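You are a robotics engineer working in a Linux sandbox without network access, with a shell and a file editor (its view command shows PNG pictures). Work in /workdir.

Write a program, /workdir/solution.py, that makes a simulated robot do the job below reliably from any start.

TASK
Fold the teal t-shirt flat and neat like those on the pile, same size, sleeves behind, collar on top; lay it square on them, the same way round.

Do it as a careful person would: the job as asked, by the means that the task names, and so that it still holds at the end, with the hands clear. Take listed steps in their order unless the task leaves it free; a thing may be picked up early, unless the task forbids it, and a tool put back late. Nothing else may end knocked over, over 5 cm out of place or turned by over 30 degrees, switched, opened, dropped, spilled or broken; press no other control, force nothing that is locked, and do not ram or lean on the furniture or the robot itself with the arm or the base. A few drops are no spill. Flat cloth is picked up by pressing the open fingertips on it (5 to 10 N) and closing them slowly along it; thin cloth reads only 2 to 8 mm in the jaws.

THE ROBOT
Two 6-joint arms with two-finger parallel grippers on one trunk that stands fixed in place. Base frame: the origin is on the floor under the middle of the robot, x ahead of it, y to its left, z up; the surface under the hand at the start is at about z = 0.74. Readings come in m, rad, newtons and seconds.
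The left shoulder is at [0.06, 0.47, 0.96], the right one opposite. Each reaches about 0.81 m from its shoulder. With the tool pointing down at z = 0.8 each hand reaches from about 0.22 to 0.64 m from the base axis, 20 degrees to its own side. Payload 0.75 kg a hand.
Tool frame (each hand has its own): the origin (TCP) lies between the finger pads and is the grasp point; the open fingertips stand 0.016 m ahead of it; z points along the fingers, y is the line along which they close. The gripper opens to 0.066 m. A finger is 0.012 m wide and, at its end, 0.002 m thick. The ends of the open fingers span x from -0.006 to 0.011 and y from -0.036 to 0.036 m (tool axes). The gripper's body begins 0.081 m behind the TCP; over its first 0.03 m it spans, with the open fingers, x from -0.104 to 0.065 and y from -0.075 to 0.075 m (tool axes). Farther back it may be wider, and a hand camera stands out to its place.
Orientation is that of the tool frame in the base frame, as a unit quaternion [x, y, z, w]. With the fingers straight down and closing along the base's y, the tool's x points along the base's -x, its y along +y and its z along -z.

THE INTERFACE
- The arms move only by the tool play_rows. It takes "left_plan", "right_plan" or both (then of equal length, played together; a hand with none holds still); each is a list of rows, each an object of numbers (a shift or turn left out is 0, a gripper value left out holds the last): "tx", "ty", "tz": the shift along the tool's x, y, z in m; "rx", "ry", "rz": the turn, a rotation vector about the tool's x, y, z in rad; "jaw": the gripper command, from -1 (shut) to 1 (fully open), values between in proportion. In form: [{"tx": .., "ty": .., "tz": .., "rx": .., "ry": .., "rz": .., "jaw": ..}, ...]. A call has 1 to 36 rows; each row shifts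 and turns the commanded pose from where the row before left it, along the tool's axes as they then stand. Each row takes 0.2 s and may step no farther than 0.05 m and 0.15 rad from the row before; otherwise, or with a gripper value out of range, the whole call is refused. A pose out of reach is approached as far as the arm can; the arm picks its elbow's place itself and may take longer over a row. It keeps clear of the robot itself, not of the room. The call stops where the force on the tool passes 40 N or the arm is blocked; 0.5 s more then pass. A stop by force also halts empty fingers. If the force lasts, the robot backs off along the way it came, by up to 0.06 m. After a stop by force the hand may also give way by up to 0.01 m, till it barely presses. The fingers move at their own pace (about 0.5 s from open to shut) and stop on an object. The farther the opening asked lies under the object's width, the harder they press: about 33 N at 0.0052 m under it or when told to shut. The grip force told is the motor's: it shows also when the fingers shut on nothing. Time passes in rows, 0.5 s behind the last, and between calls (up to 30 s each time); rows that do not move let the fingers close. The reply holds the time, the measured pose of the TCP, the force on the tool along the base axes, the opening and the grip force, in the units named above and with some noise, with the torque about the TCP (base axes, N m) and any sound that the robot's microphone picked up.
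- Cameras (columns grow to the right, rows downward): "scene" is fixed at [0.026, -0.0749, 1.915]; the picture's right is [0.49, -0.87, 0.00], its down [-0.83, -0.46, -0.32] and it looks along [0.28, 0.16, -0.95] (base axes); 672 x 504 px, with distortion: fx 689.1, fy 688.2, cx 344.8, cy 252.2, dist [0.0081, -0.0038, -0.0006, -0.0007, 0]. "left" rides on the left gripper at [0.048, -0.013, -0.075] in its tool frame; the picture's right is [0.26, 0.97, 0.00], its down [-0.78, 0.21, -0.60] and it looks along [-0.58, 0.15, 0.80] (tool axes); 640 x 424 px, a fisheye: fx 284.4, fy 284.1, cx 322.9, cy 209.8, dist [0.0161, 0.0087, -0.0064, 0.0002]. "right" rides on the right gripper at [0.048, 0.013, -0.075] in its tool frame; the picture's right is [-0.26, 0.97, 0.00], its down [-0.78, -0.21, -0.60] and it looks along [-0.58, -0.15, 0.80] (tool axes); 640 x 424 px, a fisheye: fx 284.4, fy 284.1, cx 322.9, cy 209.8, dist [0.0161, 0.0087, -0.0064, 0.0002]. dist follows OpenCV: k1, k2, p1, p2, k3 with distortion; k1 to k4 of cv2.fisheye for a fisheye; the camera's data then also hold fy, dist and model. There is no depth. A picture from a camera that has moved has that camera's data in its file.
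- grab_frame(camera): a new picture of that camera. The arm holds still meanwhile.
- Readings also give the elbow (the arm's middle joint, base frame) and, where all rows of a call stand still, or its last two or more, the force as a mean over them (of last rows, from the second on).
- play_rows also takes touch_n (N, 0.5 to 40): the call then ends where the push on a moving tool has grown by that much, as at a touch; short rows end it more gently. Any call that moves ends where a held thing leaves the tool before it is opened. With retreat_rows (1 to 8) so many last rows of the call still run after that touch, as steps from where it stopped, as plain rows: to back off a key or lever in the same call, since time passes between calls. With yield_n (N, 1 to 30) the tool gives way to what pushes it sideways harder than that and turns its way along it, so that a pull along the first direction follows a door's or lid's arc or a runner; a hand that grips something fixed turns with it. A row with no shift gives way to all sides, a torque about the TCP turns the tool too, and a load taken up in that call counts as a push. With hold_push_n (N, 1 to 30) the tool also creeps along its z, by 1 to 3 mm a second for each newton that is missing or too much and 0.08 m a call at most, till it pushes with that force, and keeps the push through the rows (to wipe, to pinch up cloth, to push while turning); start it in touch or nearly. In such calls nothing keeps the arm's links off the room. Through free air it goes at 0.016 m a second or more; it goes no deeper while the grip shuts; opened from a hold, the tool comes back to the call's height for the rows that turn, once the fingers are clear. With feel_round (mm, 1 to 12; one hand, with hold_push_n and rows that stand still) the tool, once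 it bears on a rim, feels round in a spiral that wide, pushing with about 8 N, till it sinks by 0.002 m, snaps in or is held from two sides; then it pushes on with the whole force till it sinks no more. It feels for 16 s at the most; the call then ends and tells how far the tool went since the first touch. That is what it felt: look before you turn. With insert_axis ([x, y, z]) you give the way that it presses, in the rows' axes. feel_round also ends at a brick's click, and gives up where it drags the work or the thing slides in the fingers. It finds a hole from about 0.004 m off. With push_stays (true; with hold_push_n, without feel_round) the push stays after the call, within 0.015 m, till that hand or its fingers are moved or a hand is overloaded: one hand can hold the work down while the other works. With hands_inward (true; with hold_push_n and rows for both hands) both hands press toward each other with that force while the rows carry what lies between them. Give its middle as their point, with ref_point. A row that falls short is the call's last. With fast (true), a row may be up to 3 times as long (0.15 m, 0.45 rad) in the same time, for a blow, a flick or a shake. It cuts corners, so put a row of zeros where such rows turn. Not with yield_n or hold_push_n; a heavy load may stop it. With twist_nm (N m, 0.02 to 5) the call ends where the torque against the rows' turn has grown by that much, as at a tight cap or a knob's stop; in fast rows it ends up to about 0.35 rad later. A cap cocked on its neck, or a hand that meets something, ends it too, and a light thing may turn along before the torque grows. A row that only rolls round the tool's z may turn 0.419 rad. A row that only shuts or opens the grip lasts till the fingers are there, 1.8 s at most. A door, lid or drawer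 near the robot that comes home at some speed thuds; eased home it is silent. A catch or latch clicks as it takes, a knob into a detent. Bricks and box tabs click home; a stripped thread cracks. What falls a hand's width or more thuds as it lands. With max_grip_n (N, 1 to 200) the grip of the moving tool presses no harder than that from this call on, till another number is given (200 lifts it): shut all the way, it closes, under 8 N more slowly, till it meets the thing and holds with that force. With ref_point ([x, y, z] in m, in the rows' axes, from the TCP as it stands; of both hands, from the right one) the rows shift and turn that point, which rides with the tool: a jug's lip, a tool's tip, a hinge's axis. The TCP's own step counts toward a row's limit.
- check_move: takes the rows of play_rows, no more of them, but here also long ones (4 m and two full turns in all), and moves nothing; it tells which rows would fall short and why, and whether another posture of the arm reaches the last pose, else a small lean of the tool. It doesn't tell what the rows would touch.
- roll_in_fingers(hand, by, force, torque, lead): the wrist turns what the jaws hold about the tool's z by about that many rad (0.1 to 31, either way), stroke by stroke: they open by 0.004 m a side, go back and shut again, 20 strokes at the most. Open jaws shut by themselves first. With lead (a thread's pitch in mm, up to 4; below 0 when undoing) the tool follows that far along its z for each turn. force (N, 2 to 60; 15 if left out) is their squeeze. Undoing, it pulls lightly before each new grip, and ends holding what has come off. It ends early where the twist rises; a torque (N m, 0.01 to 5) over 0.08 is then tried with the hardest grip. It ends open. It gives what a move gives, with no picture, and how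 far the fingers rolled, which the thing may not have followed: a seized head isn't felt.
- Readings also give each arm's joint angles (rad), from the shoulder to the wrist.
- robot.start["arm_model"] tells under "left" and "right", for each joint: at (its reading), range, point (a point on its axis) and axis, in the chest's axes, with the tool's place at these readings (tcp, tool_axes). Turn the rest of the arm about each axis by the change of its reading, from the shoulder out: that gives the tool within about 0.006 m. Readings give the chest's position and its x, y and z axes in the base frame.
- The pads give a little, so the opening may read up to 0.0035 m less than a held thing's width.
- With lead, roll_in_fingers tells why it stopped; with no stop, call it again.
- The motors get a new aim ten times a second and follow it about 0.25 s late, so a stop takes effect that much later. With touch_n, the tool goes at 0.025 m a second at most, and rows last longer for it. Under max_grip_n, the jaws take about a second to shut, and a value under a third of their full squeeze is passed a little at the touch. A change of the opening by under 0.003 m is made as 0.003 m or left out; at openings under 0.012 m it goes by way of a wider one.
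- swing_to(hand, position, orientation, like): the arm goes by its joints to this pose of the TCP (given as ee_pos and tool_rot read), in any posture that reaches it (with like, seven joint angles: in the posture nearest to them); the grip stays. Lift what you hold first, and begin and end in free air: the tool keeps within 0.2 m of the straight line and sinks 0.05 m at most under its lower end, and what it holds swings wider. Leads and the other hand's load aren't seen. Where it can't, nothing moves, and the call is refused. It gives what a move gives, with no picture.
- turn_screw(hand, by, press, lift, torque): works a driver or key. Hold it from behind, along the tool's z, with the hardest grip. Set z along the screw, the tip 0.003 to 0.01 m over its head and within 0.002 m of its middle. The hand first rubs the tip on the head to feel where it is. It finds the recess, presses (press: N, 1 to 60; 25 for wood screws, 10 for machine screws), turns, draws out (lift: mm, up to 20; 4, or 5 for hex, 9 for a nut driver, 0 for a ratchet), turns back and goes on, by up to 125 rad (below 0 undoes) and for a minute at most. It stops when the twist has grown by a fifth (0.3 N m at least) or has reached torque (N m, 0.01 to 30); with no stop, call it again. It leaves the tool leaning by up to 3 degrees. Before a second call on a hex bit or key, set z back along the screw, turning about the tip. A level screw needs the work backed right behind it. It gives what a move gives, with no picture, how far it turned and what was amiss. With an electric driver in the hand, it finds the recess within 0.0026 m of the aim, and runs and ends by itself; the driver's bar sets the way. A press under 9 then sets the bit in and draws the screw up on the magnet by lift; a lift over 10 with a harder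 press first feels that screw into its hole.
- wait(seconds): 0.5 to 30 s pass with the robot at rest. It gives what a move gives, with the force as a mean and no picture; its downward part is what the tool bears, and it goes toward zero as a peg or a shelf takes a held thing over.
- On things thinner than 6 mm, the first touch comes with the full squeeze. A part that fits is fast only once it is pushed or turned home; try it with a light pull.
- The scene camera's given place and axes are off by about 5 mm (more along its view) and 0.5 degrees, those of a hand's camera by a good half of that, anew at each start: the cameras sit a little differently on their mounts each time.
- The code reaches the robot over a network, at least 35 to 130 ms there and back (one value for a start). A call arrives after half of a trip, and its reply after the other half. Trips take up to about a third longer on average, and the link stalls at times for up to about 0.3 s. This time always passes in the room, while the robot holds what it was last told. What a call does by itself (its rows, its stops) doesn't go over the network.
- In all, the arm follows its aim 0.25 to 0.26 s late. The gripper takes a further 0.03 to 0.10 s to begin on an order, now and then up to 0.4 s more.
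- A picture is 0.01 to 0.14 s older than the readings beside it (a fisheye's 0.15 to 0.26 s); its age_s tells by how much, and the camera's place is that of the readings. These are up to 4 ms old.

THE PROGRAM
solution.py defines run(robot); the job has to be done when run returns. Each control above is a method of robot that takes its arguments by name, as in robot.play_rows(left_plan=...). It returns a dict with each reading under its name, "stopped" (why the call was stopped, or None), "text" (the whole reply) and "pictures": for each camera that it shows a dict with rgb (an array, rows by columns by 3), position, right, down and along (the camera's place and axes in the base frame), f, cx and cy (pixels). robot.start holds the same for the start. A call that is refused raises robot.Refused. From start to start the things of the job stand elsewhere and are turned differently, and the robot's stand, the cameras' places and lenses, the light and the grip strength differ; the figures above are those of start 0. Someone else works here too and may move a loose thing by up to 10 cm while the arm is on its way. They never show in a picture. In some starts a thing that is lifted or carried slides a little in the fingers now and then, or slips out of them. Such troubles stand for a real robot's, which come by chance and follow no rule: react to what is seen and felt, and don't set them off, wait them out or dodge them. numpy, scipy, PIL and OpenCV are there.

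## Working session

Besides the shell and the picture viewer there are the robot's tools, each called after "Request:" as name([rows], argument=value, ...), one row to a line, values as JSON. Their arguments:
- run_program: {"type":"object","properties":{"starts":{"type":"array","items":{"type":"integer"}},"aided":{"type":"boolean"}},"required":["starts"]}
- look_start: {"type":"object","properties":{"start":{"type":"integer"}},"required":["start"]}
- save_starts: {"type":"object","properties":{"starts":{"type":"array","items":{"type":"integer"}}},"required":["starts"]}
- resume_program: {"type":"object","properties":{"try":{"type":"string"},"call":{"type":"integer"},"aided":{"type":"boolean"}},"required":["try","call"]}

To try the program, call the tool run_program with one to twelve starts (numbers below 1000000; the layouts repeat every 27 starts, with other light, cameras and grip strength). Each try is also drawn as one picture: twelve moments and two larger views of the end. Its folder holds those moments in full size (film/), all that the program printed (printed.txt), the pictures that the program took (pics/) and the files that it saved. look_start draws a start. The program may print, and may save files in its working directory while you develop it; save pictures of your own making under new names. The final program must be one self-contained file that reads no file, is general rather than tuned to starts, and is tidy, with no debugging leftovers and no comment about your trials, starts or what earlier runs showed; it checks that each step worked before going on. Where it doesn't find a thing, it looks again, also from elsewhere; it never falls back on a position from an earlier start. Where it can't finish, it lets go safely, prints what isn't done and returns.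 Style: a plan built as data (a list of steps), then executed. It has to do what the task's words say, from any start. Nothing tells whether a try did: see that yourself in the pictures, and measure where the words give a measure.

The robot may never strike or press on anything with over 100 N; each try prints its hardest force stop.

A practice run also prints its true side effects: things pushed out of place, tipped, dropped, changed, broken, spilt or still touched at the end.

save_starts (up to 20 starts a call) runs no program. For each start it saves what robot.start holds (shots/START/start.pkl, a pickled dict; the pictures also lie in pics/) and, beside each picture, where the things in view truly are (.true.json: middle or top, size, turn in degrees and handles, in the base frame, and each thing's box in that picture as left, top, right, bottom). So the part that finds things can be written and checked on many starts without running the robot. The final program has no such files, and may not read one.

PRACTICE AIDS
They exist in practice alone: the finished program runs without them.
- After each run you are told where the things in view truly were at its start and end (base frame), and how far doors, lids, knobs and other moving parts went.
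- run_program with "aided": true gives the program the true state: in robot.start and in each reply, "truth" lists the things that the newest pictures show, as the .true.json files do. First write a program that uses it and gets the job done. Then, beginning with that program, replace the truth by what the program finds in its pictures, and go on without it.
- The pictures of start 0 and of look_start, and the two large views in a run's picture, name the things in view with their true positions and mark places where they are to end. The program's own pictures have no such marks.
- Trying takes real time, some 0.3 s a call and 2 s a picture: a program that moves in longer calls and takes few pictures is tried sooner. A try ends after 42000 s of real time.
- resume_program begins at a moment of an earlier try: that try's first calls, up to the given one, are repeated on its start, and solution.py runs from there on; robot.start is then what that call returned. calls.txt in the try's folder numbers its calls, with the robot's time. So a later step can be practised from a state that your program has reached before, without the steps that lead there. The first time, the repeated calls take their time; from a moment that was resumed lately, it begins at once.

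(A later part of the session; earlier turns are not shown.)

```bash
cd /workdir/runs && awk '/===== fold the side by the pile 0/,0' 049_start17/log.txt | cut -c1-200 | grep -v '^look' | head -90
```

```text
===== fold the side by the pile 0
over     t=121/111 l xy=[0.404 0.109] h=88.5 a=[-26.  -0.  -0.] d=[-0.2 -1.1  0.5] F=[-4.2, 4.7, -0.8] w=65.9 g=0
over     t=121/111 r xy=[ 0.432 -0.079] h=85.7 a=[44.  0. -1.] d=[-1.3 -1.7 -2.3] F=[-5.2, -7.2, 0.2] w=65.9 g=0
hover 299 299 299 [-0.8 -0. ]
over     t=125/115 l xy=[0.404 0.111] h=39.0 a=[-26.   0.   0.] d=[-0.4  0.9  2. ] F=[1.2, -0.1, 2.0] w=65.9 g=0
over     t=125/115 r xy=[ 0.433 -0.077] h=38.0 a=[44. -0. -0.] d=[-0.8  1.1  1. ] F=[1.0, 2.2, 3.4] w=65.9 g=0
down     t=126/116 l xy=[0.403 0.111] h=10.1 a=[-26.  -0.   0.] d=[-0.6  1.2 -0.9] F=[0.2, -0.2, 1.7] w=65.9 g=0
down     t=126/116 r xy=[ 0.433 -0.078] h=9.8 a=[44. -0. -0.] d=[-0.7 -0.3 -1.2] F=[0.2, -1.3, 1.5] w=65.9 g=0
down     t=128/134 l xy=[0.403 0.111] h=1.1 a=[-26.  -0.   0.] d=[-0.7  0.7 -1.9] F=[-5.0, 4.6, 13.7] w=65.5 g=0
down     t=128/134 r xy=[ 0.433 -0.079] h=0.3 a=[44. -0. -0.] d=[-0.6 -0.9 -2.7] F=[3.6, 4.4, 12.8] w=65.9 g=0
down     t=129/147 l xy=[0.404 0.11 ] h=1.6 a=[-26.  -0.   0.] d=[-0.2  0.2  0.5] F=[-1.1, 2.5, 14.2] w=65.5 g=0
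down     t=129/147 r xy=[ 0.433 -0.078] h=1.4 a=[44. -0.  0.] d=[-0.3 -0.6  1.1] F=[1.8, 1.5, 15.2] w=65.9 g=0
shove    t=131/182 l xy=[0.499 0.121] h=1.1 a=[-36.  -0.  -0.] d=[-5.8 -8.8  0. ] F=[-7.1, 3.8, 10.0] w=65.9 g=0
shove    t=131/182 r xy=[ 0.501 -0.056] h=1.2 a=[35.  6.  5.] d=[-4.4  4.2  0.8] F=[1.3, 3.2, 10.6] w=65.9 g=0
shove    t=133/216 l xy=[0.503 0.124] h=1.1 a=[-35.  -0.  -0.] d=[-2.2 -5.6  0. ] F=[-7.8, 5.3, 3.5] w=65.9 g=0
shove    t=133/216 r xy=[ 0.503 -0.056] h=0.9 a=[35.  6.  5.] d=[-2.4  3.6  0.6] F=[6.2, 6.4, 7.1] w=65.9 g=0
up       t=134/227 l xy=[0.506 0.129] h=107.4 a=[-35.  -0.  -0.] d=[ 1.5 -1.4 -3.7] F=[0.1, 0.6, -3.4] w=65.9 g=0
up       t=134/227 r xy=[ 0.501 -0.063] h=106.9 a=[35.  6.  4.] d=[ 0.1 -0.3 -3.5] F=[2.1, 1.9, -3.2] w=65.9 g=0
found (0.301,0.027,0.4) [300. 300. 300. 300. -10.] 440 587 stray 0
over     t=154/242 l xy=[ 0.29  -0.091] h=79.9 a=[-45.  12.  -7.] d=[-0.2  0.3 -4.7] F=[-2.6, 9.9, 0.5] w=65.9 g=0
over     t=154/242 r xy=[ 0.564 -0.189] h=83.8 a=[ 3. -0.  3.] d=[ 0.3 -1.1 -3.1] F=[-9.3, -5.0, 0.5] w=65.9 g=0
hover 162 120 204 [2.3 5.4]
over     t=158/246 l xy=[ 0.307 -0.094] h=34.9 a=[-45.  12.  -7.] d=[ 2.5  0.8 -0.1] F=[-3.7, 8.9, 0.9] w=39.8 g=0
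over     t=158/246 r xy=[ 0.555 -0.177] h=35.0 a=[ 2. -0.  3.] d=[-1.2  0.1 -1. ] F=[-2.8, -2.0, 1.8] w=29.6 g=0
down     t=159/249 l xy=[ 0.309 -0.099] h=9.9 a=[-45.  12.  -7.] d=[-1.  -0.7  0.1] F=[-3.9, 8.9, 1.2] w=39.8 g=0
down     t=159/249 r xy=[ 0.554 -0.178] h=8.0 a=[ 2. -1.  3.] d=[-1.9 -1.9 -1.9] F=[-7.1, -4.2, 1.9] w=29.6 g=0
down     t=161/264 l xy=[ 0.311 -0.1  ] h=0.5 a=[-45.  12.  -8.] d=[-0.5 -1.4 -1.5] F=[-4.9, 9.8, 9.8] w=39.8 g=0
down     t=161/264 r xy=[ 0.557 -0.175] h=1.0 a=[ 3. -0.  3.] d=[ 0.9  0.3 -1. ] F=[4.7, 2.3, 9.1] w=29.6 g=0
down     t=162/274 l xy=[ 0.311 -0.101] h=1.1 a=[-45.  12.  -8.] d=[-0.3 -1.9  0.6] F=[-4.9, 8.7, 10.0] w=39.8 g=0
down     t=162/274 r xy=[ 0.556 -0.175] h=0.4 a=[ 3. -0.  3.] d=[ 0.3  0.2 -0.6] F=[-1.7, -0.2, 9.9] w=29.6 g=0
close    t=164/297 l xy=[ 0.317 -0.091] h=2.0 a=[-45.  12.  -8.] d=[-7.1 -4.4  2.6] F=[2.9, -10.2, 3.6] w=2.3 g=6
close    t=164/297 r xy=[ 0.558 -0.169] h=1.3 a=[ 2. -0.  3.] d=[ 2.  -6.5  1.1] F=[-7.9, -5.8, 8.3] w=2.3 g=6
drag     t=166/329 l xy=[ 0.323 -0.148] h=11.8 a=[-45.  18. -21.] d=[-1.6  1.3 -2.2] F=[-2.0, 6.6, 2.2] w=2.0 g=7
drag     t=166/329 r xy=[ 0.568 -0.234] h=12.9 a=[ 2. -0.  3.] d=[ 2.1 -1.8 -1.1] F=[11.1, 4.1, -3.1] w=2.3 g=6
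follow (0.296,-0.034,1.1) (0.305,-0.035,0.0) 150 164
arc      t=172/444 l xy=[ 0.318 -0.112] h=49.5 a=[ -7.  15. -28.] d=[  0.7 -28.3  33.5] F=[-0.4, 0.4, 0.8] w=2.0 g=6
arc      t=172/444 r xy=[ 0.556 -0.106] h=95.4 a=[2. 7. 6.] d=[ -0.7 -92.1  79.4] F=[-3.6, -3.5, -1.1] w=0.4 g=0
     | stopped in row 11 (right hand): the held thing left the tool; the commanded pose is now the measured one
arc      t=174/467 l xy=[ 0.324 -0.151] h=16.6 a=[-45.  18. -21.] d=[-0.5 -1.6  2.6] F=[-4.4, 9.7, 1.8] w=2.0 g=6
arc      t=174/467 r xy=[ 0.567 -0.23 ] h=17.9 a=[2. 0. 3.] d=[1.4 1.9 3.9] F=[1.2, 0.3, 2.6] w=0.4 g=0
TROUBLE the cloth slipped from a hand
===== fold the side by the pile 1
arc      t=175/475 l xy=[ 0.325 -0.15 ] h=16.2 a=[-45.  18. -21.] d=[-0.1 -0.4 -1.8] F=[4.2, -12.0, -3.0] w=2.0 g=6
arc      t=175/475 r xy=[ 0.563 -0.231] h=16.6 a=[ 2. -1.  3.] d=[-2.4  1.3 -1.4] F=[1.5, 1.7, -1.8] w=0.4 g=0
arc      t=176/484 l xy=[ 0.326 -0.149] h=16.4 a=[-45.  18. -21.] d=[ 1.1  0.6 -1.6] F=[3.9, -9.0, -3.4] w=30.0 g=0
arc      t=176/484 r xy=[ 0.563 -0.231] h=16.6 a=[ 2. -1.  3.] d=[-2.4  1.3 -1.4] F=[2.0, 1.8, -3.3] w=30.4 g=0
up       t=178/490 l xy=[ 0.313 -0.134] h=127.9 a=[-45.  18. -21.] d=[ 0.1  0.4 -0.1] F=[3.6, -11.4, -1.8] w=30.0 g=0
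up       t=178/490 r xy=[ 0.565 -0.233] h=129.1 a=[ 2. -0.  3.] d=[-0.3  0.8  1.1] F=[0.6, 0.5, -2.7] w=30.4 g=0
up       t=183/493 l xy=[0.32  0.437] h=199.1 a=[-30.  -0.  -1.] d=[-0.  -3.  -0.9] F=[1.3, -0.9, -3.2] w=65.9 g=0
up       t=183/493 r xy=[ 0.32 -0.44] h=198.5 a=[30. -0.  1.] d=[-0.2 -0.4 -1.5] F=[6.0, 1.4, -0.1] w=65.9 g=0
pile     t=185/494 r xy=[ 0.399 -0.378] h=219.8 a=[ 0.  0. -0.] d=[ 0.  -1.6 -0.2] F=[-4.3, -1.6, -2.0] w=65.9 g=0
pile     t=185/494 l xy=[0.321 0.442] h=200.2 a=[-30.   0.   0.] d=[0.8 2.  0.2] F=[1.0, -0.6, -3.1] w=65.9 g=0
pile     t=189/497 r xy=[ 0.433 -0.426] h=222.4 a=[70.  0. -0.] d=[-1.   0.9  2.4] F=[-5.8, 0.4, -2.0] w=65.9 g=0
pile     t=189/497 l xy=[0.321 0.442] h=200.8 a=[-30.   0.   0.] d=[1.  2.  0.8] F=[1.4, -0.1, -3.4] w=65.9 g=0
folded (0.452,-0.376,-10.9)
found (0.294,-0.033,0.2) [300. 300. 124. 148. -10.] 497 569 stray 0
TROUBLE the right side is not folded to the pile's width
===== fold the side by the pile 2
pile     t=207/513 r xy=[ 0.4   -0.377] h=218.8 a=[-1.  0. -0.] d=[ 1.2 -0.4 -1.2] F=[-4.3, -1.7, -1.9] w=65.9 g=0
pile     t=207/513 l xy=[0.317 0.441] h=199.3 a=[-30.  -0.   0.] d=[-2.9  1.4 -0.7] F=[-3.7, 1.0, -0.4] w=65.9 g=0
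pile     t=211/517 r xy=[ 0.434 -0.426] h=219.2 a=[70.  0. -0.] d=[ 0.3  0.1 -0.8] F=[-5.6, -0.8, -2.0] w=65.9 g=0
pile     t=211/517 l xy=[0.318 0.441] h=199.3 a=[-30.  -0.   0.] d=[-1.9  1.2 -0.7] F=[-2.2, 0.3, -0.5] w=65.9 g=0
folded (0.452,-0.377,-11.3)
found (0.294,-0.033,0.4) [300. 300. 124. 152. -10.] 463 560 stray 0
TROUBLE the right side is not folded to the pile's width
===== let go 0
SNAP let_go 226.6
===== put the pile back in its place 0
end      t=229/531 r xy=[ 0.394 -0.366] h=240.7 a=[-11.  -0.  -0.] d=[-0.4 -1.3  0.7] F=[-4.3, -1.8, -2.6] w=65.9 g=0
end      t=229/531 l xy=[0.321 0.44 ] h=200.5 a=[-30.   0.  -0.] d=[1.5 0.3 0.5] F=[5.2, -0.2, 0.1] w=65.9 g=0
end      t=233/534 r xy=[ 0.442 -0.318] h=239.8 a=[-81.  -0.  -0.] d=[-0.6 -0.  -0.2] F=[-5.6, -2.0, -2.8] w=65.9 g=0
end      t=233/534 l xy=[0.321 0.441] h=200.2 a=[-30.   0.  -0.] d=[0.7 0.9 0.2] F=[3.3, -0.6, -0.6] w=65.9 g=0
end      t=240/539 r xy=[ 0.421 -0.427] h=240.3 a=[59. -0. -0.] d=[-0.2  0.2  0.3] F=[6.4, 1.3, 2.2] w=65.9 g=0
end      t=240/539 l xy=[0.32  0.441] h=200.2 a=[-30.   0.  -0.] d=[0.1 0.9 0.2] F=[3.3, -0.6, 0.2] w=65.9 g=0
PPROBE laid (0.453,-0.375,-11.0) low(-2,-15,-3) (-183,187,-25) (-245,433,-30) (3,564,-37) (33,259,-12) (114,371,-38) (-42,345,-37) top -9
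end      t=243/543 l xy=[0.32  0.441] h=200.2 a=[-30.   0.  -0.] d=[0.1 0.9 0.2] F=[1.9, 1.0, -0.8] w=65.9 g=0
end      t=243/543 r xy=[ 0.32  -0.441] h=201.0 a=[30. -0. -0.] d=[ 0.  -0.8  1. ] F=[5.6, 0.9, 1.1] w=65.9 g=0
SNAP return_pile 242.9
===== let go 0
end      t=244/543 l xy=[0.32  0.441] h=199.9 a=[-30.   0.  -0.] d=[-0.2  1.  -0.1] F=[2.5, -0.8, -1.2] w=65.9 g=0
end      t=244/543 r xy=[ 0.319 -0.441] h=200.5 a=[30. -0. -0.] d=[-0.7 -0.9  0.5] F=[5.5, 0.6, 0.8] w=65.9 g=0
SNAP let_go 243.8
```

```bash
cd /workdir/runs && ls 049_start17 | tr '\n' ' '; cat ../dev/vm.py; cat ../dev/lk.py
```

```text
calls.txt film film.png log.txt pics printed.txt snap_let_go.pkl snap_make_room.pkl snap_return_pile.pkl snap_survey.pkl solution.py v001_survey_scene.pkl v002_survey_left.pkl v003_survey_left.pkl v004_survey_right.pkl v005_survey_right.pkl v006_survey_left.pkl v007_survey_left.pkl v008_survey_left.pkl v009_survey_left.pkl v010_survey_left.pkl v011_survey_left.pkl v012_survey_right.pkl v013_survey_right.pkl v014_survey_right.pkl v015_survey_right.pkl v016_survey_right.pkl v017_survey_right.pkl v018_survey_scene.pkl v019_survey_left.pkl v020_survey_right.pkl v021_pile_right.pkl v022_pile_right.pkl v023_over_right.pkl v024_pile_right.pkl v025_pile_right.pkl v026_over_left.pkl v027_over_right.pkl v028_look_left.pkl v029_look_right.pkl v030_look_scene.pkl v031_over_left.pkl v032_over_right.pkl v033_drag_scene.pkl v034_drag_left.pkl v035_drag_right.pkl v036_pile_right.pkl v037_pile_right.pkl v038_look_left.pkl v039_look_right.pkl v040_look_scene.pkl v041_pile_right.pkl v042_pile_right.pkl v043_look_left.pkl v044_look_right.pkl v045_look_scene.pkl v046_end_right.pkl v047_end_right.pkl v048_end_right.pkl """vm.py COLS [crop=x0,x1,y0,y1] files: montage of saved views; scene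 views are drawn top-down"""
import sys,pickle,cv2,numpy as np,os
sys.path.insert(0,'/workdir/dev')
from core import View
cols=int(sys.argv[1]); fs=sys.argv[2:]; crop=(0.17,0.72,-0.3,0.3); z=0.745; W=1500//cols
while '=' in fs[0]:
    k,v=fs.pop(0).split('=')
    if k=='crop': crop=tuple(map(float,v.split(',')))
    if k=='z': z=float(v)
    if k=='w': W=int(v)
ims=[]
for f in fs:
    orth=f.endswith(':o'); f=f[:-2] if orth else f
    raw=f.endswith(':r'); f=f[:-2] if raw else f
    if f.endswith('.png'): im=cv2.imread(f); im=cv2.resize(im,(W,int(im.shape[0]*W/im.shape[1])),interpolation=cv2.INTER_AREA)
    else:
        v=View.__new__(View); v.__dict__=pickle.load(open(f,'rb'))
        if (v.name=='scene' or orth) and not raw:
            res=(crop[3]-crop[2])/W; X,Y=np.meshgrid(np.arange(crop[1],crop[0],-res),crop[3]-np.arange(W)*res,indexing='ij')
            m=v.pixels(np.stack([X,Y,X*0+z],-1)).astype(np.float32); im=cv2.remap(v.rgb[:,:,::-1].copy(),m[...,0],m[...,1],cv2.INTER_CUBIC)
            for k in np.arange(-1,1,0.1):
                r=int((crop[1]-k)/res); c=int((crop[3]-k)/res)
                cv2.line(im,(0,r),(8,r),(0,0,255)); cv2.putText(im,'%.1f'%k,(9,r+4),0,0.35,(0,0,255)); cv2.line(im,(c,im.shape[0]-8),(c,im.shape[0]),(0,0,255)); cv2.putText(im,'%.1f'%k,(c-10,im.shape[0]-10),0,0.35,(0,0,255))
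        else: im=cv2.resize(v.rgb[:,:,::-1],(W,int(v.rgb.shape[0]*W/v.rgb.shape[1])),interpolation=cv2.INTER_AREA)
    im=np.ascontiguousarray(im); cv2.putText(im,os.path.dirname(f).split('/')[-1][4:]+' '+os.path.basename(f)[:-4],(5,14),0,0.45,(0,0,255),1); ims.append(im)
while len(ims)%cols: ims.append(ims[0]*0)
rows=[]
for i in range(0,len(ims),cols):
    h=max(x.shape[0] for x in ims[i:i+cols]); rows.append(np.hstack([np.pad(x,((0,h-x.shape[0]),(0,0),(0,0))) for x in ims[i:i+cols]]))
cv2.imwrite('/workdir/pics/m.png',np.vstack(rows))
"""lk.py STEP CAM crop z dirs: ortho view of the last look picture of a step"""
import sys,glob,os,subprocess,pickle,re
step,cam,crop,z,cols=sys.argv[1:6]; fs=[]
for d in sys.argv[6:]:
    s=f'{d}/snap_{step}.pkl'
    if not os.path.exists(s): continue
    clock=pickle.load(open(s,'rb'))['clock']
    n=0
    for l in open(d+'/calls.txt'):
        w=l.split()
        if len(w)>3 and w[0].isdigit() and float(w[1])<=clock+0.6 and w[3]=='grab_frame': n+=1
    c=[f for f in sorted(glob.glob(f'{d}/v*_look_{cam}.pkl')) if os.path.getmtime(f)<=os.path.getmtime(s)+1e9]
    L=open(d+'/log.txt').read(); k=L[:L.index('SNAP '+step)].count('\nfound'); fs.append(c[k-1]+':o')
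subprocess.run(['python3','/workdir/dev/vm.py',cols,'crop='+crop,'z='+z]+fs)
```

View /workdir/runs/049_start17/film.png

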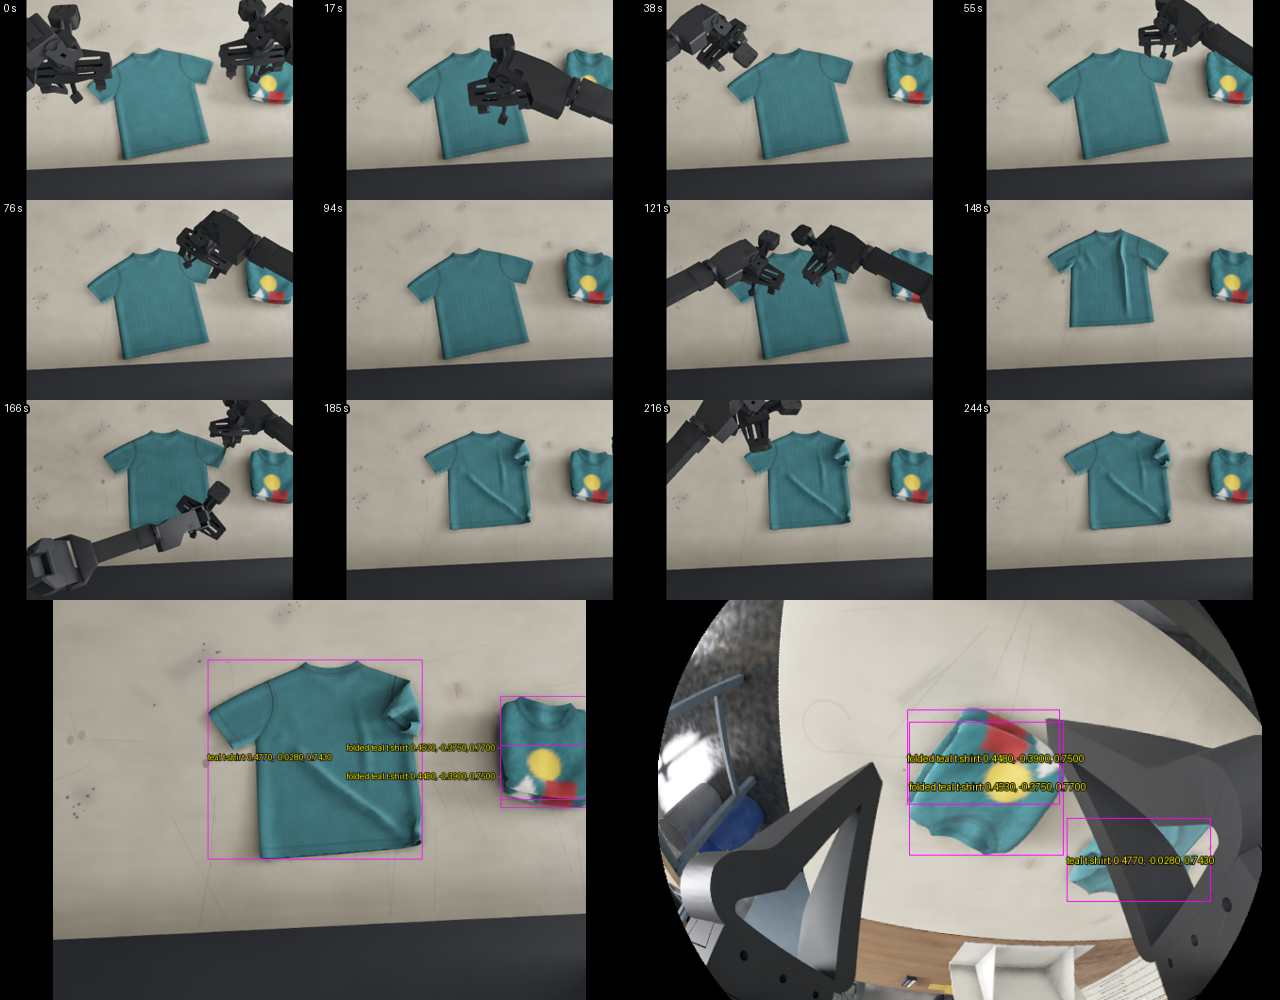

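```bash
cd /workdir/runs && ls 049_start13/film; grep -n "" 049_start13/calls.txt | sed -n '270,300p' | cut -c1-160; for s in 2 5 6 8 10 11 15 16 19 20; do echo "-- $s"; awk '/===== put the pile back/,0' 049_start$s/log.txt | grep -E '^(down|shove)' | tail -3 | cut -c1-150; done; python3 ../dev/vm.py 3 049_start13/film/*.png 2>&1 | tail -1; F=$(ls 049_start13/v*_pile_right.pkl | tail -10 | head -4); python3 ../dev/vm.py 2 $F
```

```text
00_0s.png
01_36s.png
02_72s.png
03_107s.png
04_146s.png
05_188s.png
06_213s.png
07_261s.png
08_322s.png
09_388s.png
10_463s.png
11_518s.png
270:270 417.6 s grab_frame
271:271 421.1 s play_rows
272:272 422.3 s wait
273:273 422.4 s grab_frame
274:274 422.6 s grab_frame
275:275 424.1 s play_rows
276:276 425.2 s wait
277:277 425.3 s grab_frame
278:278 426.9 s play_rows
279:279 428.2 s play_rows
280:280 430.1 s play_rows
281:281 431.0 s play_rows
282:282 438.9 s play_rows
283:283 440.3 s play_rows
284:284 442.2 s play_rows
285:285 443.9 s play_rows
286:286 445.3 s play_rows
287:287 446.4 s wait
288:288 446.6 s grab_frame
289:289 449.7 s play_rows
290:290 450.8 s wait
291:291 451.0 s grab_frame
292:292 451.2 s grab_frame
293:293 453.8 s play_rows
294:294 454.9 s wait
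295:295 455.1 s grab_frame
296:296 457.2 s play_rows
297:297 458.9 s play_rows
298:298 460.0 s wait
299:299 460.1 s grab_frame
300:300 463.3 s play_rows
-- 2
down     t=431/1794 r xy=[0.378 0.029] h=47.5 a=[6. 4. 1.] d=[-0.4 -0.1  0. ] F=[-2.9, -3.7, 12.3] w=66.1 g=0
shove    t=438/1939 r xy=[ 0.525 -0.279] h=45.2 a=[-10.  -0.   1.] d=[-3.9 12.3 -2.3] F=[-3.7, 2.0, 5.9] w=65.8 g=0
shove    t=440/1973 r xy=[ 0.531 -0.291] h=46.8 a=[-11.  -0.   1.] d=[ 2.4  0.4 -0.7] F=[-2.7, -2.3, 1.5] w=66.1 g=0
-- 5
down     t=478/1986 r xy=[0.381 0.002] h=46.0 a=[10.  0. -0.] d=[-0.1  0.8 -0. ] F=[1.8, 3.9, 11.7] w=63.4 g=0
shove    t=486/2098 r xy=[ 0.358 -0.345] h=44.4 a=[33.  0.  1.] d=[-3.7  8.4 -1.6] F=[3.2, 5.8, 5.4] w=65.3 g=0
shove    t=487/2121 r xy=[ 0.36  -0.352] h=44.7 a=[32.  0.  1.] d=[-1.3  1.  -1.3] F=[3.1, 0.6, 3.3] w=66.0 g=0
-- 6
down     t=452/1863 r xy=[0.386 0.006] h=46.7 a=[ 7.  0. -0.] d=[0.2 0.3 0. ] F=[-0.2, -0.1, 13.0] w=66.0 g=0
shove    t=459/1999 r xy=[ 0.385 -0.375] h=45.3 a=[42. -0.  1.] d=[-3.1  9.9 -1.5] F=[3.3, 5.6, 4.9] w=65.6 g=0
shove    t=461/2032 r xy=[ 0.388 -0.383] h=45.9 a=[40.  0.  1.] d=[-0.4  1.3 -0.8] F=[3.6, -0.2, 3.4] w=66.0 g=0
-- 8
down     t=428/1777 r xy=[0.375 0.026] h=47.3 a=[5. 4. 0.] d=[ 0.1 -1.7  0.6] F=[-5.4, -7.8, 15.7] w=66.0 g=1
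shove    t=435/1899 r xy=[ 0.388 -0.326] h=48.8 a=[-5.  0.  1.] d=[ 1.7 12.3  2.1] F=[2.7, 7.0, 10.9] w=65.0 g=0
shove    t=437/1933 r xy=[ 0.39  -0.336] h=48.5 a=[-7. -0.  1.] d=[4.3 2.3 1.8] F=[-6.3, -3.3, 14.6] w=66.0 g=0
-- 10
down     t=454/1849 r xy=[0.378 0.018] h=44.0 a=[6. 2. 0.] d=[-0.7  0.1 -0.3] F=[3.2, 3.9, 15.9] w=63.8 g=0
shove    t=461/1970 r xy=[ 0.411 -0.396] h=45.6 a=[1. 1. 2.] d=[ 2.  16.3  1.3] F=[3.6, 6.8, 14.4] w=64.8 g=0
shove    t=463/2012 r xy=[ 0.412 -0.408] h=45.6 a=[-1.  0.  1.] d=[2.6 4.  1.3] F=[-7.9, -2.5, 16.3] w=65.8 g=0
-- 11
down     t=422/1818 r xy=[0.378 0.019] h=46.7 a=[7. 2. 0.] d=[-0.9  0.2 -0.6] F=[0.9, 2.6, 13.7] w=63.8 g=0
shove    t=429/1952 r xy=[ 0.381 -0.393] h=47.2 a=[14.  0.  1.] d=[ 0.9 11.2 -0.1] F=[4.3, 5.2, 8.6] w=65.3 g=0
shove    t=431/1989 r xy=[ 0.382 -0.403] h=47.0 a=[12. -0.  1.] d=[ 2.1  1.3 -0.3] F=[-7.5, -2.6, 11.1] w=66.0 g=0
-- 15
down     t=475/2012 r xy=[0.379 0.005] h=47.9 a=[10.  0.  0.] d=[ 0.8 -0.5 -0. ] F=[2.1, 1.6, 13.1] w=63.9 g=0
shove    t=481/2103 r xy=[ 0.442 -0.237] h=49.5 a=[ 5. -0.  1.] d=[-5.8 14.2  1.6] F=[2.9, 7.1, 7.8] w=65.1 g=0
shove    t=483/2125 r xy=[ 0.449 -0.251] h=51.3 a=[ 3. -0.  1.] d=[1.4 0.6 3.4] F=[-5.0, -3.7, 2.9] w=66.0 g=0
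-- 16
down     t=457/1970 r xy=[ 0.38  -0.007] h=47.8 a=[11.  0.  0.] d=[0.5 0.1 0. ] F=[0.1, -1.1, 11.7] w=65.8 g=0
shove    t=463/2058 r xy=[ 0.422 -0.327] h=47.7 a=[39. -0.  1.] d=[-2.8  9.5 -0. ] F=[3.2, 3.9, 6.0] w=65.3 g=0
shove    t=465/2081 r xy=[ 0.424 -0.335] h=48.1 a=[37.  0.  1.] d=[-0.9  1.   0.4] F=[-1.1, -1.6, 1.5] w=65.8 g=0
-- 19
down     t=444/1909 r xy=[0.371 0.022] h=48.5 a=[4. 0. 0.] d=[0.6 0.4 0.5] F=[0.9, -0.7, 11.8] w=65.7 g=0
shove    t=449/2028 r xy=[ 0.351 -0.26 ] h=48.8 a=[16.  1.  1.] d=[-3.6  9.5  0.8] F=[2.8, 6.2, 7.5] w=65.1 g=0
shove    t=451/2065 r xy=[ 0.356 -0.267] h=49.5 a=[15.  0.  1.] d=[1.2 1.9 1.5] F=[-2.8, -2.9, 5.1] w=65.5 g=0
-- 20
down     t=455/1882 r xy=[ 0.385 -0.01 ] h=48.6 a=[13. -0. -0.] d=[ 0.5 -1.1  0.6] F=[-4.7, -8.0, 13.0] w=64.4 g=1
shove    t=460/1989 r xy=[ 0.359 -0.312] h=47.9 a=[13. -0.  1.] d=[-2.6  6.  -0.1] F=[4.8, 5.0, 5.9] w=63.7 g=0
shove    t=462/2017 r xy=[ 0.361 -0.315] h=49.0 a=[12. -0.  1.] d=[0.2 2.8 1. ] F=[1.3, -0.6, 1.4] w=64.2 g=0
```

View /workdir/pics/m.png

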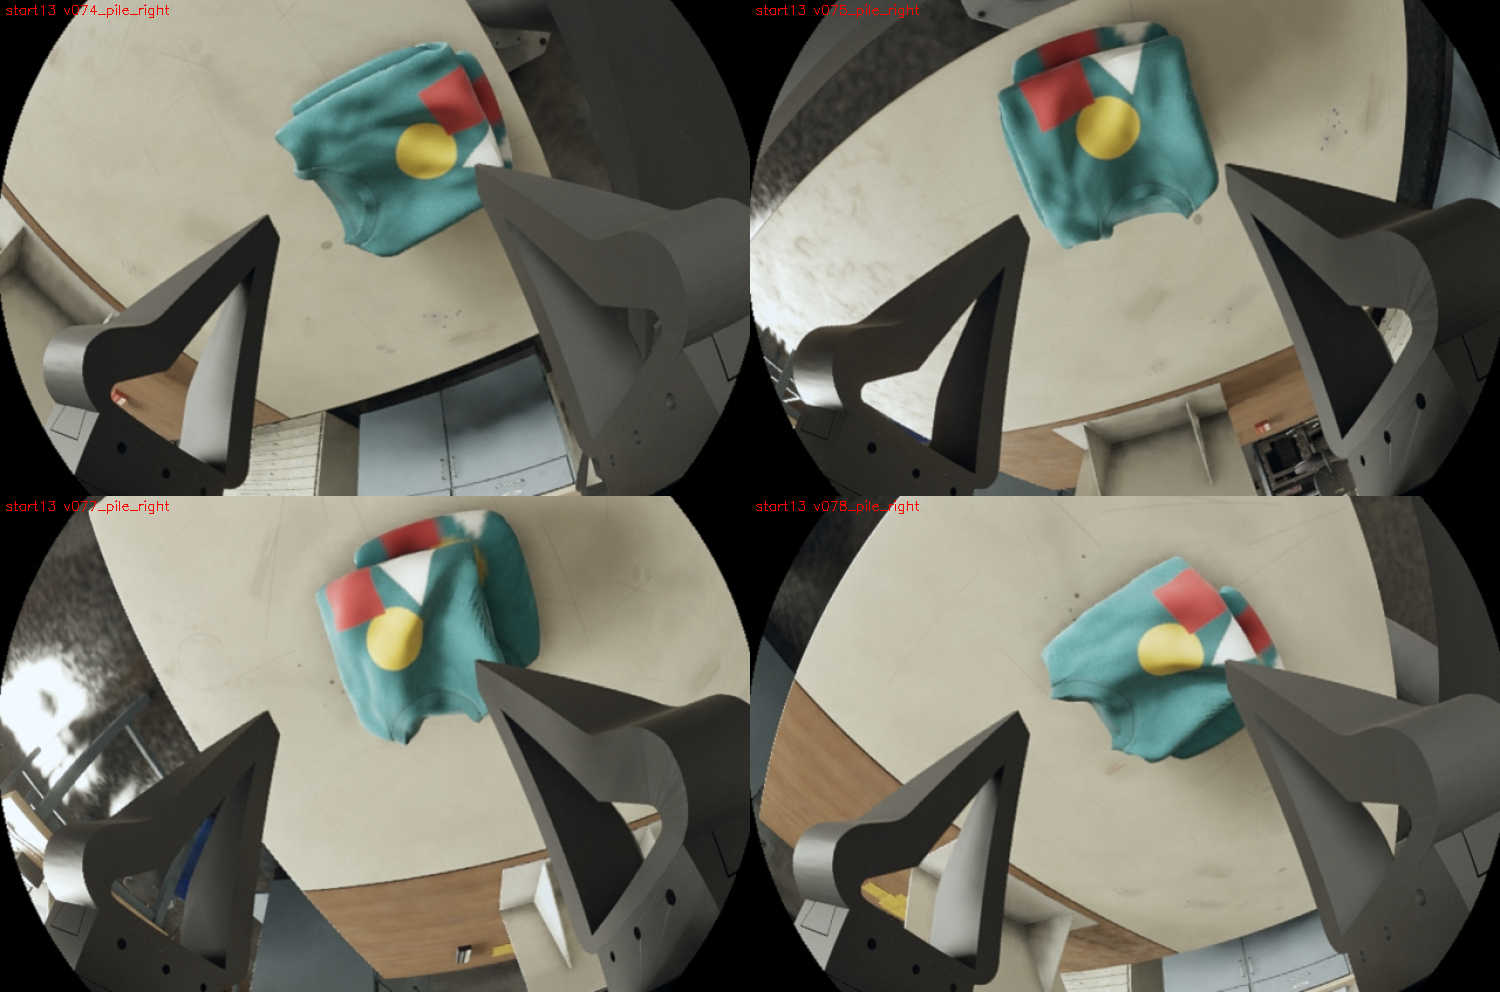

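```bash
cd /workdir/runs && sed -n '/def lay_on_pile/,/def return/p' 029_start0/solution.py | head -60; ls 029_start0 | grep -E 'hang|lay|laid|end|mid' | tr '\n' ' '; for d in 03[0-7]_start18; do echo; echo $d; tail -1 $d/solution.py | cut -c1-200; grep -E '^PPROBE' $d/log.txt | tail -1; done
```

```text
    def lay_on_pile(self, inset=0.018, drag=0.03, wipe=0.015, dip=0.015):
        """Take the fold with both hands and turn the shirt over onto the pile."""
        rig, frame, fold, pile = self.rig, self.frame, self.shirt[BEGIN], self.pile
        width, length = self.width_at(fold), 0.352 - fold
        hanging, back = length - inset, SIDE[self.carrier] * np.pi
        middle = (width["left"] - width["right"]) / 2
        apart = max(0.044, (width["left"] + width["right"]) / 2 - 0.026)
        self.pinch({h: ((fold + inset, middle - SIDE[h] * apart), np.pi, back + SIDE[h] * np.pi / 2, inset + 0.018)
                    for h in HANDS}, 8.0, 0.004, -16 * DEG, 6 * DEG)
        taken = Frame(*frame.to_base((fold + inset, middle)), frame.heading + back)

        def carry(way):
            self.go({h: [rig.leaned(h, pose(place.to_base((u, SIDE[h] * apart)), height,
                                            place.heading + SIDE[h] * np.pi / 2,
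                                            -SIDE[h] * place.axes[1] * 16 * DEG, 0), spare=0.015)
                         for place, u, height in way] for h in HANDS}, 0.1)
            self.check_grips(HANDS)

        high, end = PILE_HEIGHT + hanging + 0.035, inset - length / 2 + 0.005
        far = end + hanging + drag
        tag('lift')  # DEV
        carry([(taken, 0, 0.02), (taken, -0.02, 0.1), (taken, -0.02, high), (pile, far, high)])
        peek(self, 'hang', HANDS + ('scene',)); pprobe(self, 'hang')  # DEV
        tag('lay')  # DEV
        carry([(pile, far + (end - far) * np.sin(a), PILE_HEIGHT + 0.018 + (hanging - 0.015 - dip) * np.cos(a) ** 1.2)
               for a in np.linspace(0, 89.9, 9) * DEG])
        self.release({h: -pile.axes[0] * wipe for h in HANDS}, 0.026)
        tag('mid')  # DEV
        self.look_at_stack(pile)

    def look_at_stack(self, pile):
        views = [self.rig.view_from(self.carrier, pile.origin, 0.24, pile.heading + a * DEG) for a in (0, -70, 70)]
        laid = fit_folded(views, pile.origin, TABLE + PILE_HEIGHT + 0.025)
        say('laid', laid and (pile.to_own(laid.origin), np.degrees(laid.heading - pile.heading)))  # DEV
        pprobe(self, 'laid')  # DEV

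    def return_pile(self):
v069_hang_left.pkl v070_hang_right.pkl v071_hang_scene.pkl v072_mid_right.pkl v073_mid_right.pkl v074_mid_right.pkl v076_end_right.pkl v077_end_right.pkl v078_end_right.pkl 
030_start18
SNAP=b'gASVng0AAAAAAAB9lCiMBmVycm9yc5R9lCiMBGxlZnSUjBZudW1weS5fY29yZS5tdWx0aWFycmF5lIwMX3JlY29uc3RydWN0lJOUjAVudW1weZSMB25kYXJyYXmUk5RLAIWUQwFilIeUUpQoSwFLDIWUaAeMBWR0eXBllJOUjAJmOJSJiIeUUpQoSwOMATyUT

031_start18
SNAP=b'gASVng0AAAAAAAB9lCiMBmVycm9yc5R9lCiMBGxlZnSUjBZudW1weS5fY29yZS5tdWx0aWFycmF5lIwMX3JlY29uc3RydWN0lJOUjAVudW1weZSMB25kYXJyYXmUk5RLAIWUQwFilIeUUpQoSwFLDIWUaAeMBWR0eXBllJOUjAJmOJSJiIeUUpQoSwOMATyUT

032_start18
SNAP=b'gASVng0AAAAAAAB9lCiMBmVycm9yc5R9lCiMBGxlZnSUjBZudW1weS5fY29yZS5tdWx0aWFycmF5lIwMX3JlY29uc3RydWN0lJOUjAVudW1weZSMB25kYXJyYXmUk5RLAIWUQwFilIeUUpQoSwFLDIWUaAeMBWR0eXBllJOUjAJmOJSJiIeUUpQoSwOMATyUT
PPROBE fetch (0.392,0.031,-5.0) 2 (256,35,-29) (250,-19,-26) (193,24,-34) (183,-19,-29) (263,17,-31) (181,6,-27) top -4

033_start18
VAR=dict(low=0.018,stroke=-0.002,wipe=0.04,lands=0.03)

034_start18
VAR=dict(low=0.032,back=45,stroke=0.0,wipe=0.03,lands=0.018,part=0.03)

035_start18
VAR=dict(low=0.022,stroke=-0.002,wipe=0.03,grip=0.324,inward=0.019,opening=0.034,lands=0.016)

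036_start18
VAR=0

037_start18
VAR=None
```

```bash
cd /workdir/runs && grep -H -E '^PPROBE (hang|laid)' 029_start*/log.txt | cut -c1-170 | head -40; python3 ../dev/vm.py 4 029_start0/v069_hang_left.pkl 029_start0/v072_mid_right.pkl $(for s in 1 12 14 18 21 22 3; do ls 029_start$s/v*_hang_left.pkl | tail -1; ls 029_start$s/v*_mid_right.pkl | head -1; done)
```

```text
029_start0/log.txt:PPROBE hang (0.377,-0.103,5.0) 2 (101,19,33) (90,-42,40) (107,36,60) (116,-58,79) (125,6,20) (110,-2,112) top 202
029_start0/log.txt:PPROBE laid (0.377,-0.103,5.0) 2 (71,42,9) (59,-55,11) (54,41,12) (38,-48,23) (87,18,1) (-1,4,16) top 34
029_start0/log.txt:PPROBE laid (0.449,-0.281,14.0) 2 (69,38,8) (58,-59,12) (52,36,12) (37,-53,22) (85,12,2) (-2,-1,15) top 32
029_start1/log.txt:PPROBE hang (0.379,-0.097,4.0) 2 (96,5,40) (92,-31,47) (104,14,39) (117,-49,74) (131,9,23) (107,-4,113) top 200
029_start1/log.txt:PPROBE laid (0.379,-0.097,4.0) 2 (56,18,5) (45,-49,8) (71,7,1) (36,-48,17) (82,13,2) (-10,-5,13) top 35
029_start1/log.txt:PPROBE laid (0.444,-0.381,-29.0) 2 (57,16,5) (46,-52,7) (72,4,1) (35,-49,16) (81,11,2) (-10,-6,13) top 36
029_start12/log.txt:PPROBE hang (0.377,-0.094,5.0) 2 (129,0,38) (117,-51,39) (143,35,57) (148,-61,68) (159,-2,23) (142,-5,112) top 200
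029_start12/log.txt:PPROBE laid (0.377,-0.094,5.0) 2 (77,18,8) (64,-78,7) (69,12,10) (55,-56,19) (87,-6,0) (4,-7,14) top 34
029_start12/log.txt:PPROBE laid (0.500,-0.274,-26.0) 2 (77,18,7) (63,-81,5) (71,11,9) (56,-58,18) (88,-10,-2) (5,-9,13) top 34
029_start14/log.txt:PPROBE hang (0.376,-0.098,8.0) 2 (123,6,52) (127,-64,45) (132,33,67) (158,-61,92) (150,-8,23) (143,-9,120) top 210
029_start14/log.txt:PPROBE laid (0.376,-0.098,8.0) 2 (56,27,9) (55,-78,5) (54,29,11) (24,-54,17) (88,1,1) (-6,-3,14) top 32
029_start14/log.txt:PPROBE laid (0.494,-0.228,24.0) 2 (58,22,11) (57,-81,5) (55,24,13) (25,-60,15) (89,-3,1) (-5,-8,13) top 33
029_start18/log.txt:PPROBE hang (0.372,-0.097,6.0) 2 (137,21,30) (127,-31,36) (146,35,61) (148,-37,45) (165,-2,21) (143,0,107) top 197
029_start18/log.txt:PPROBE laid (0.372,-0.097,6.0) 2 (78,40,10) (63,-51,10) (55,24,8) (76,-23,1) (88,-10,0) (4,0,14) top 34
029_start18/log.txt:PPROBE laid (0.329,-0.318,8.0) 2 (77,39,10) (62,-53,10) (53,23,8) (73,-23,1) (86,-12,2) (1,0,13) top 33
029_start21/log.txt:PPROBE hang (0.371,-0.106,3.0) 2 (90,62,20) (89,-40,30) (103,36,35) (118,-20,44) (124,17,15) (111,1,100) top 197
029_start21/log.txt:PPROBE laid (0.371,-0.106,3.0) 2 (83,73,-1) (71,-52,3) (90,22,-2) (77,-4,16) (96,21,0) (17,5,16) top 35
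029_start21/log.txt:PPROBE laid (0.457,-0.403,-22.0) 2 (84,71,0) (69,-56,3) (89,20,-1) (77,-7,15) (95,17,1) (16,2,14) top 33
029_start22/log.txt:PPROBE hang (0.378,-0.106,4.0) 2 (131,-16,46) (123,-49,44) (137,31,45) (149,-61,52) (161,-13,16) (142,-5,108) top 201
029_start22/log.txt:PPROBE laid (0.378,-0.106,4.0) 2 (67,-21,6) (69,-68,2) (77,11,11) (74,-59,14) (92,-23,-5) (11,-12,16) top 36
029_start22/log.txt:PPROBE laid (0.401,-0.395,39.0) 2 (67,-22,5) (69,-70,2) (74,10,11) (72,-61,13) (90,-25,-3) (9,-15,15) top 34
029_start3/log.txt:PPROBE hang (0.386,-0.211,-2.0) 2 (83,-9,59) (125,-14,52) (95,54,70) (137,-42,83) (137,21,45) (115,3,129) top 217
029_start3/log.txt:PPROBE laid (0.386,-0.211,-2.0) 2 (58,-1,5) (73,-4,5) (57,51,2) (54,-47,14) (87,13,0) (0,0,16) top 39
029_start3/log.txt:PPROBE laid (0.386,-0.215,-2.0) 2 (58,-2,5) (72,-7,5) (56,50,5) (53,-51,14) (84,9,2) (-1,-2,14) top 39
029_start7/log.txt:PPROBE hang (0.367,-0.102,7.0) 2 (140,25,34) (123,-65,32) (130,0,32) (155,-40,78) (156,5,21) (143,-3,108) top 200
029_start7/log.txt:PPROBE laid (0.367,-0.102,7.0) 2 (71,48,8) (74,-78,7) (83,-5,1) (41,-31,10) (91,11,1) (3,0,11) top 31
029_start7/log.txt:PPROBE laid (0.403,-0.468,33.0) 2 (69,50,7) (75,-77,7) (84,-4,1) (41,-30,10) (89,12,0) (3,0,11) top 31
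029_start9/log.txt:PPROBE hang (0.366,-0.103,2.0) 2 (101,68,24) (90,-24,31) (113,37,58) (122,-45,54) (131,0,17) (112,0,105) top 195
029_start9/log.txt:PPROBE laid (0.366,-0.103,2.0) 2 (60,94,-22) (70,-27,9) (59,22,5) (64,-43,13) (92,-13,-4) (3,-1,13) top 37
029_start9/log.txt:PPROBE laid (0.568,-0.242,29.0) 2 (59,94,-24) (71,-31,9) (60,18,5) (65,-48,13) (91,-22,-5) (5,-6,12) top 38
```

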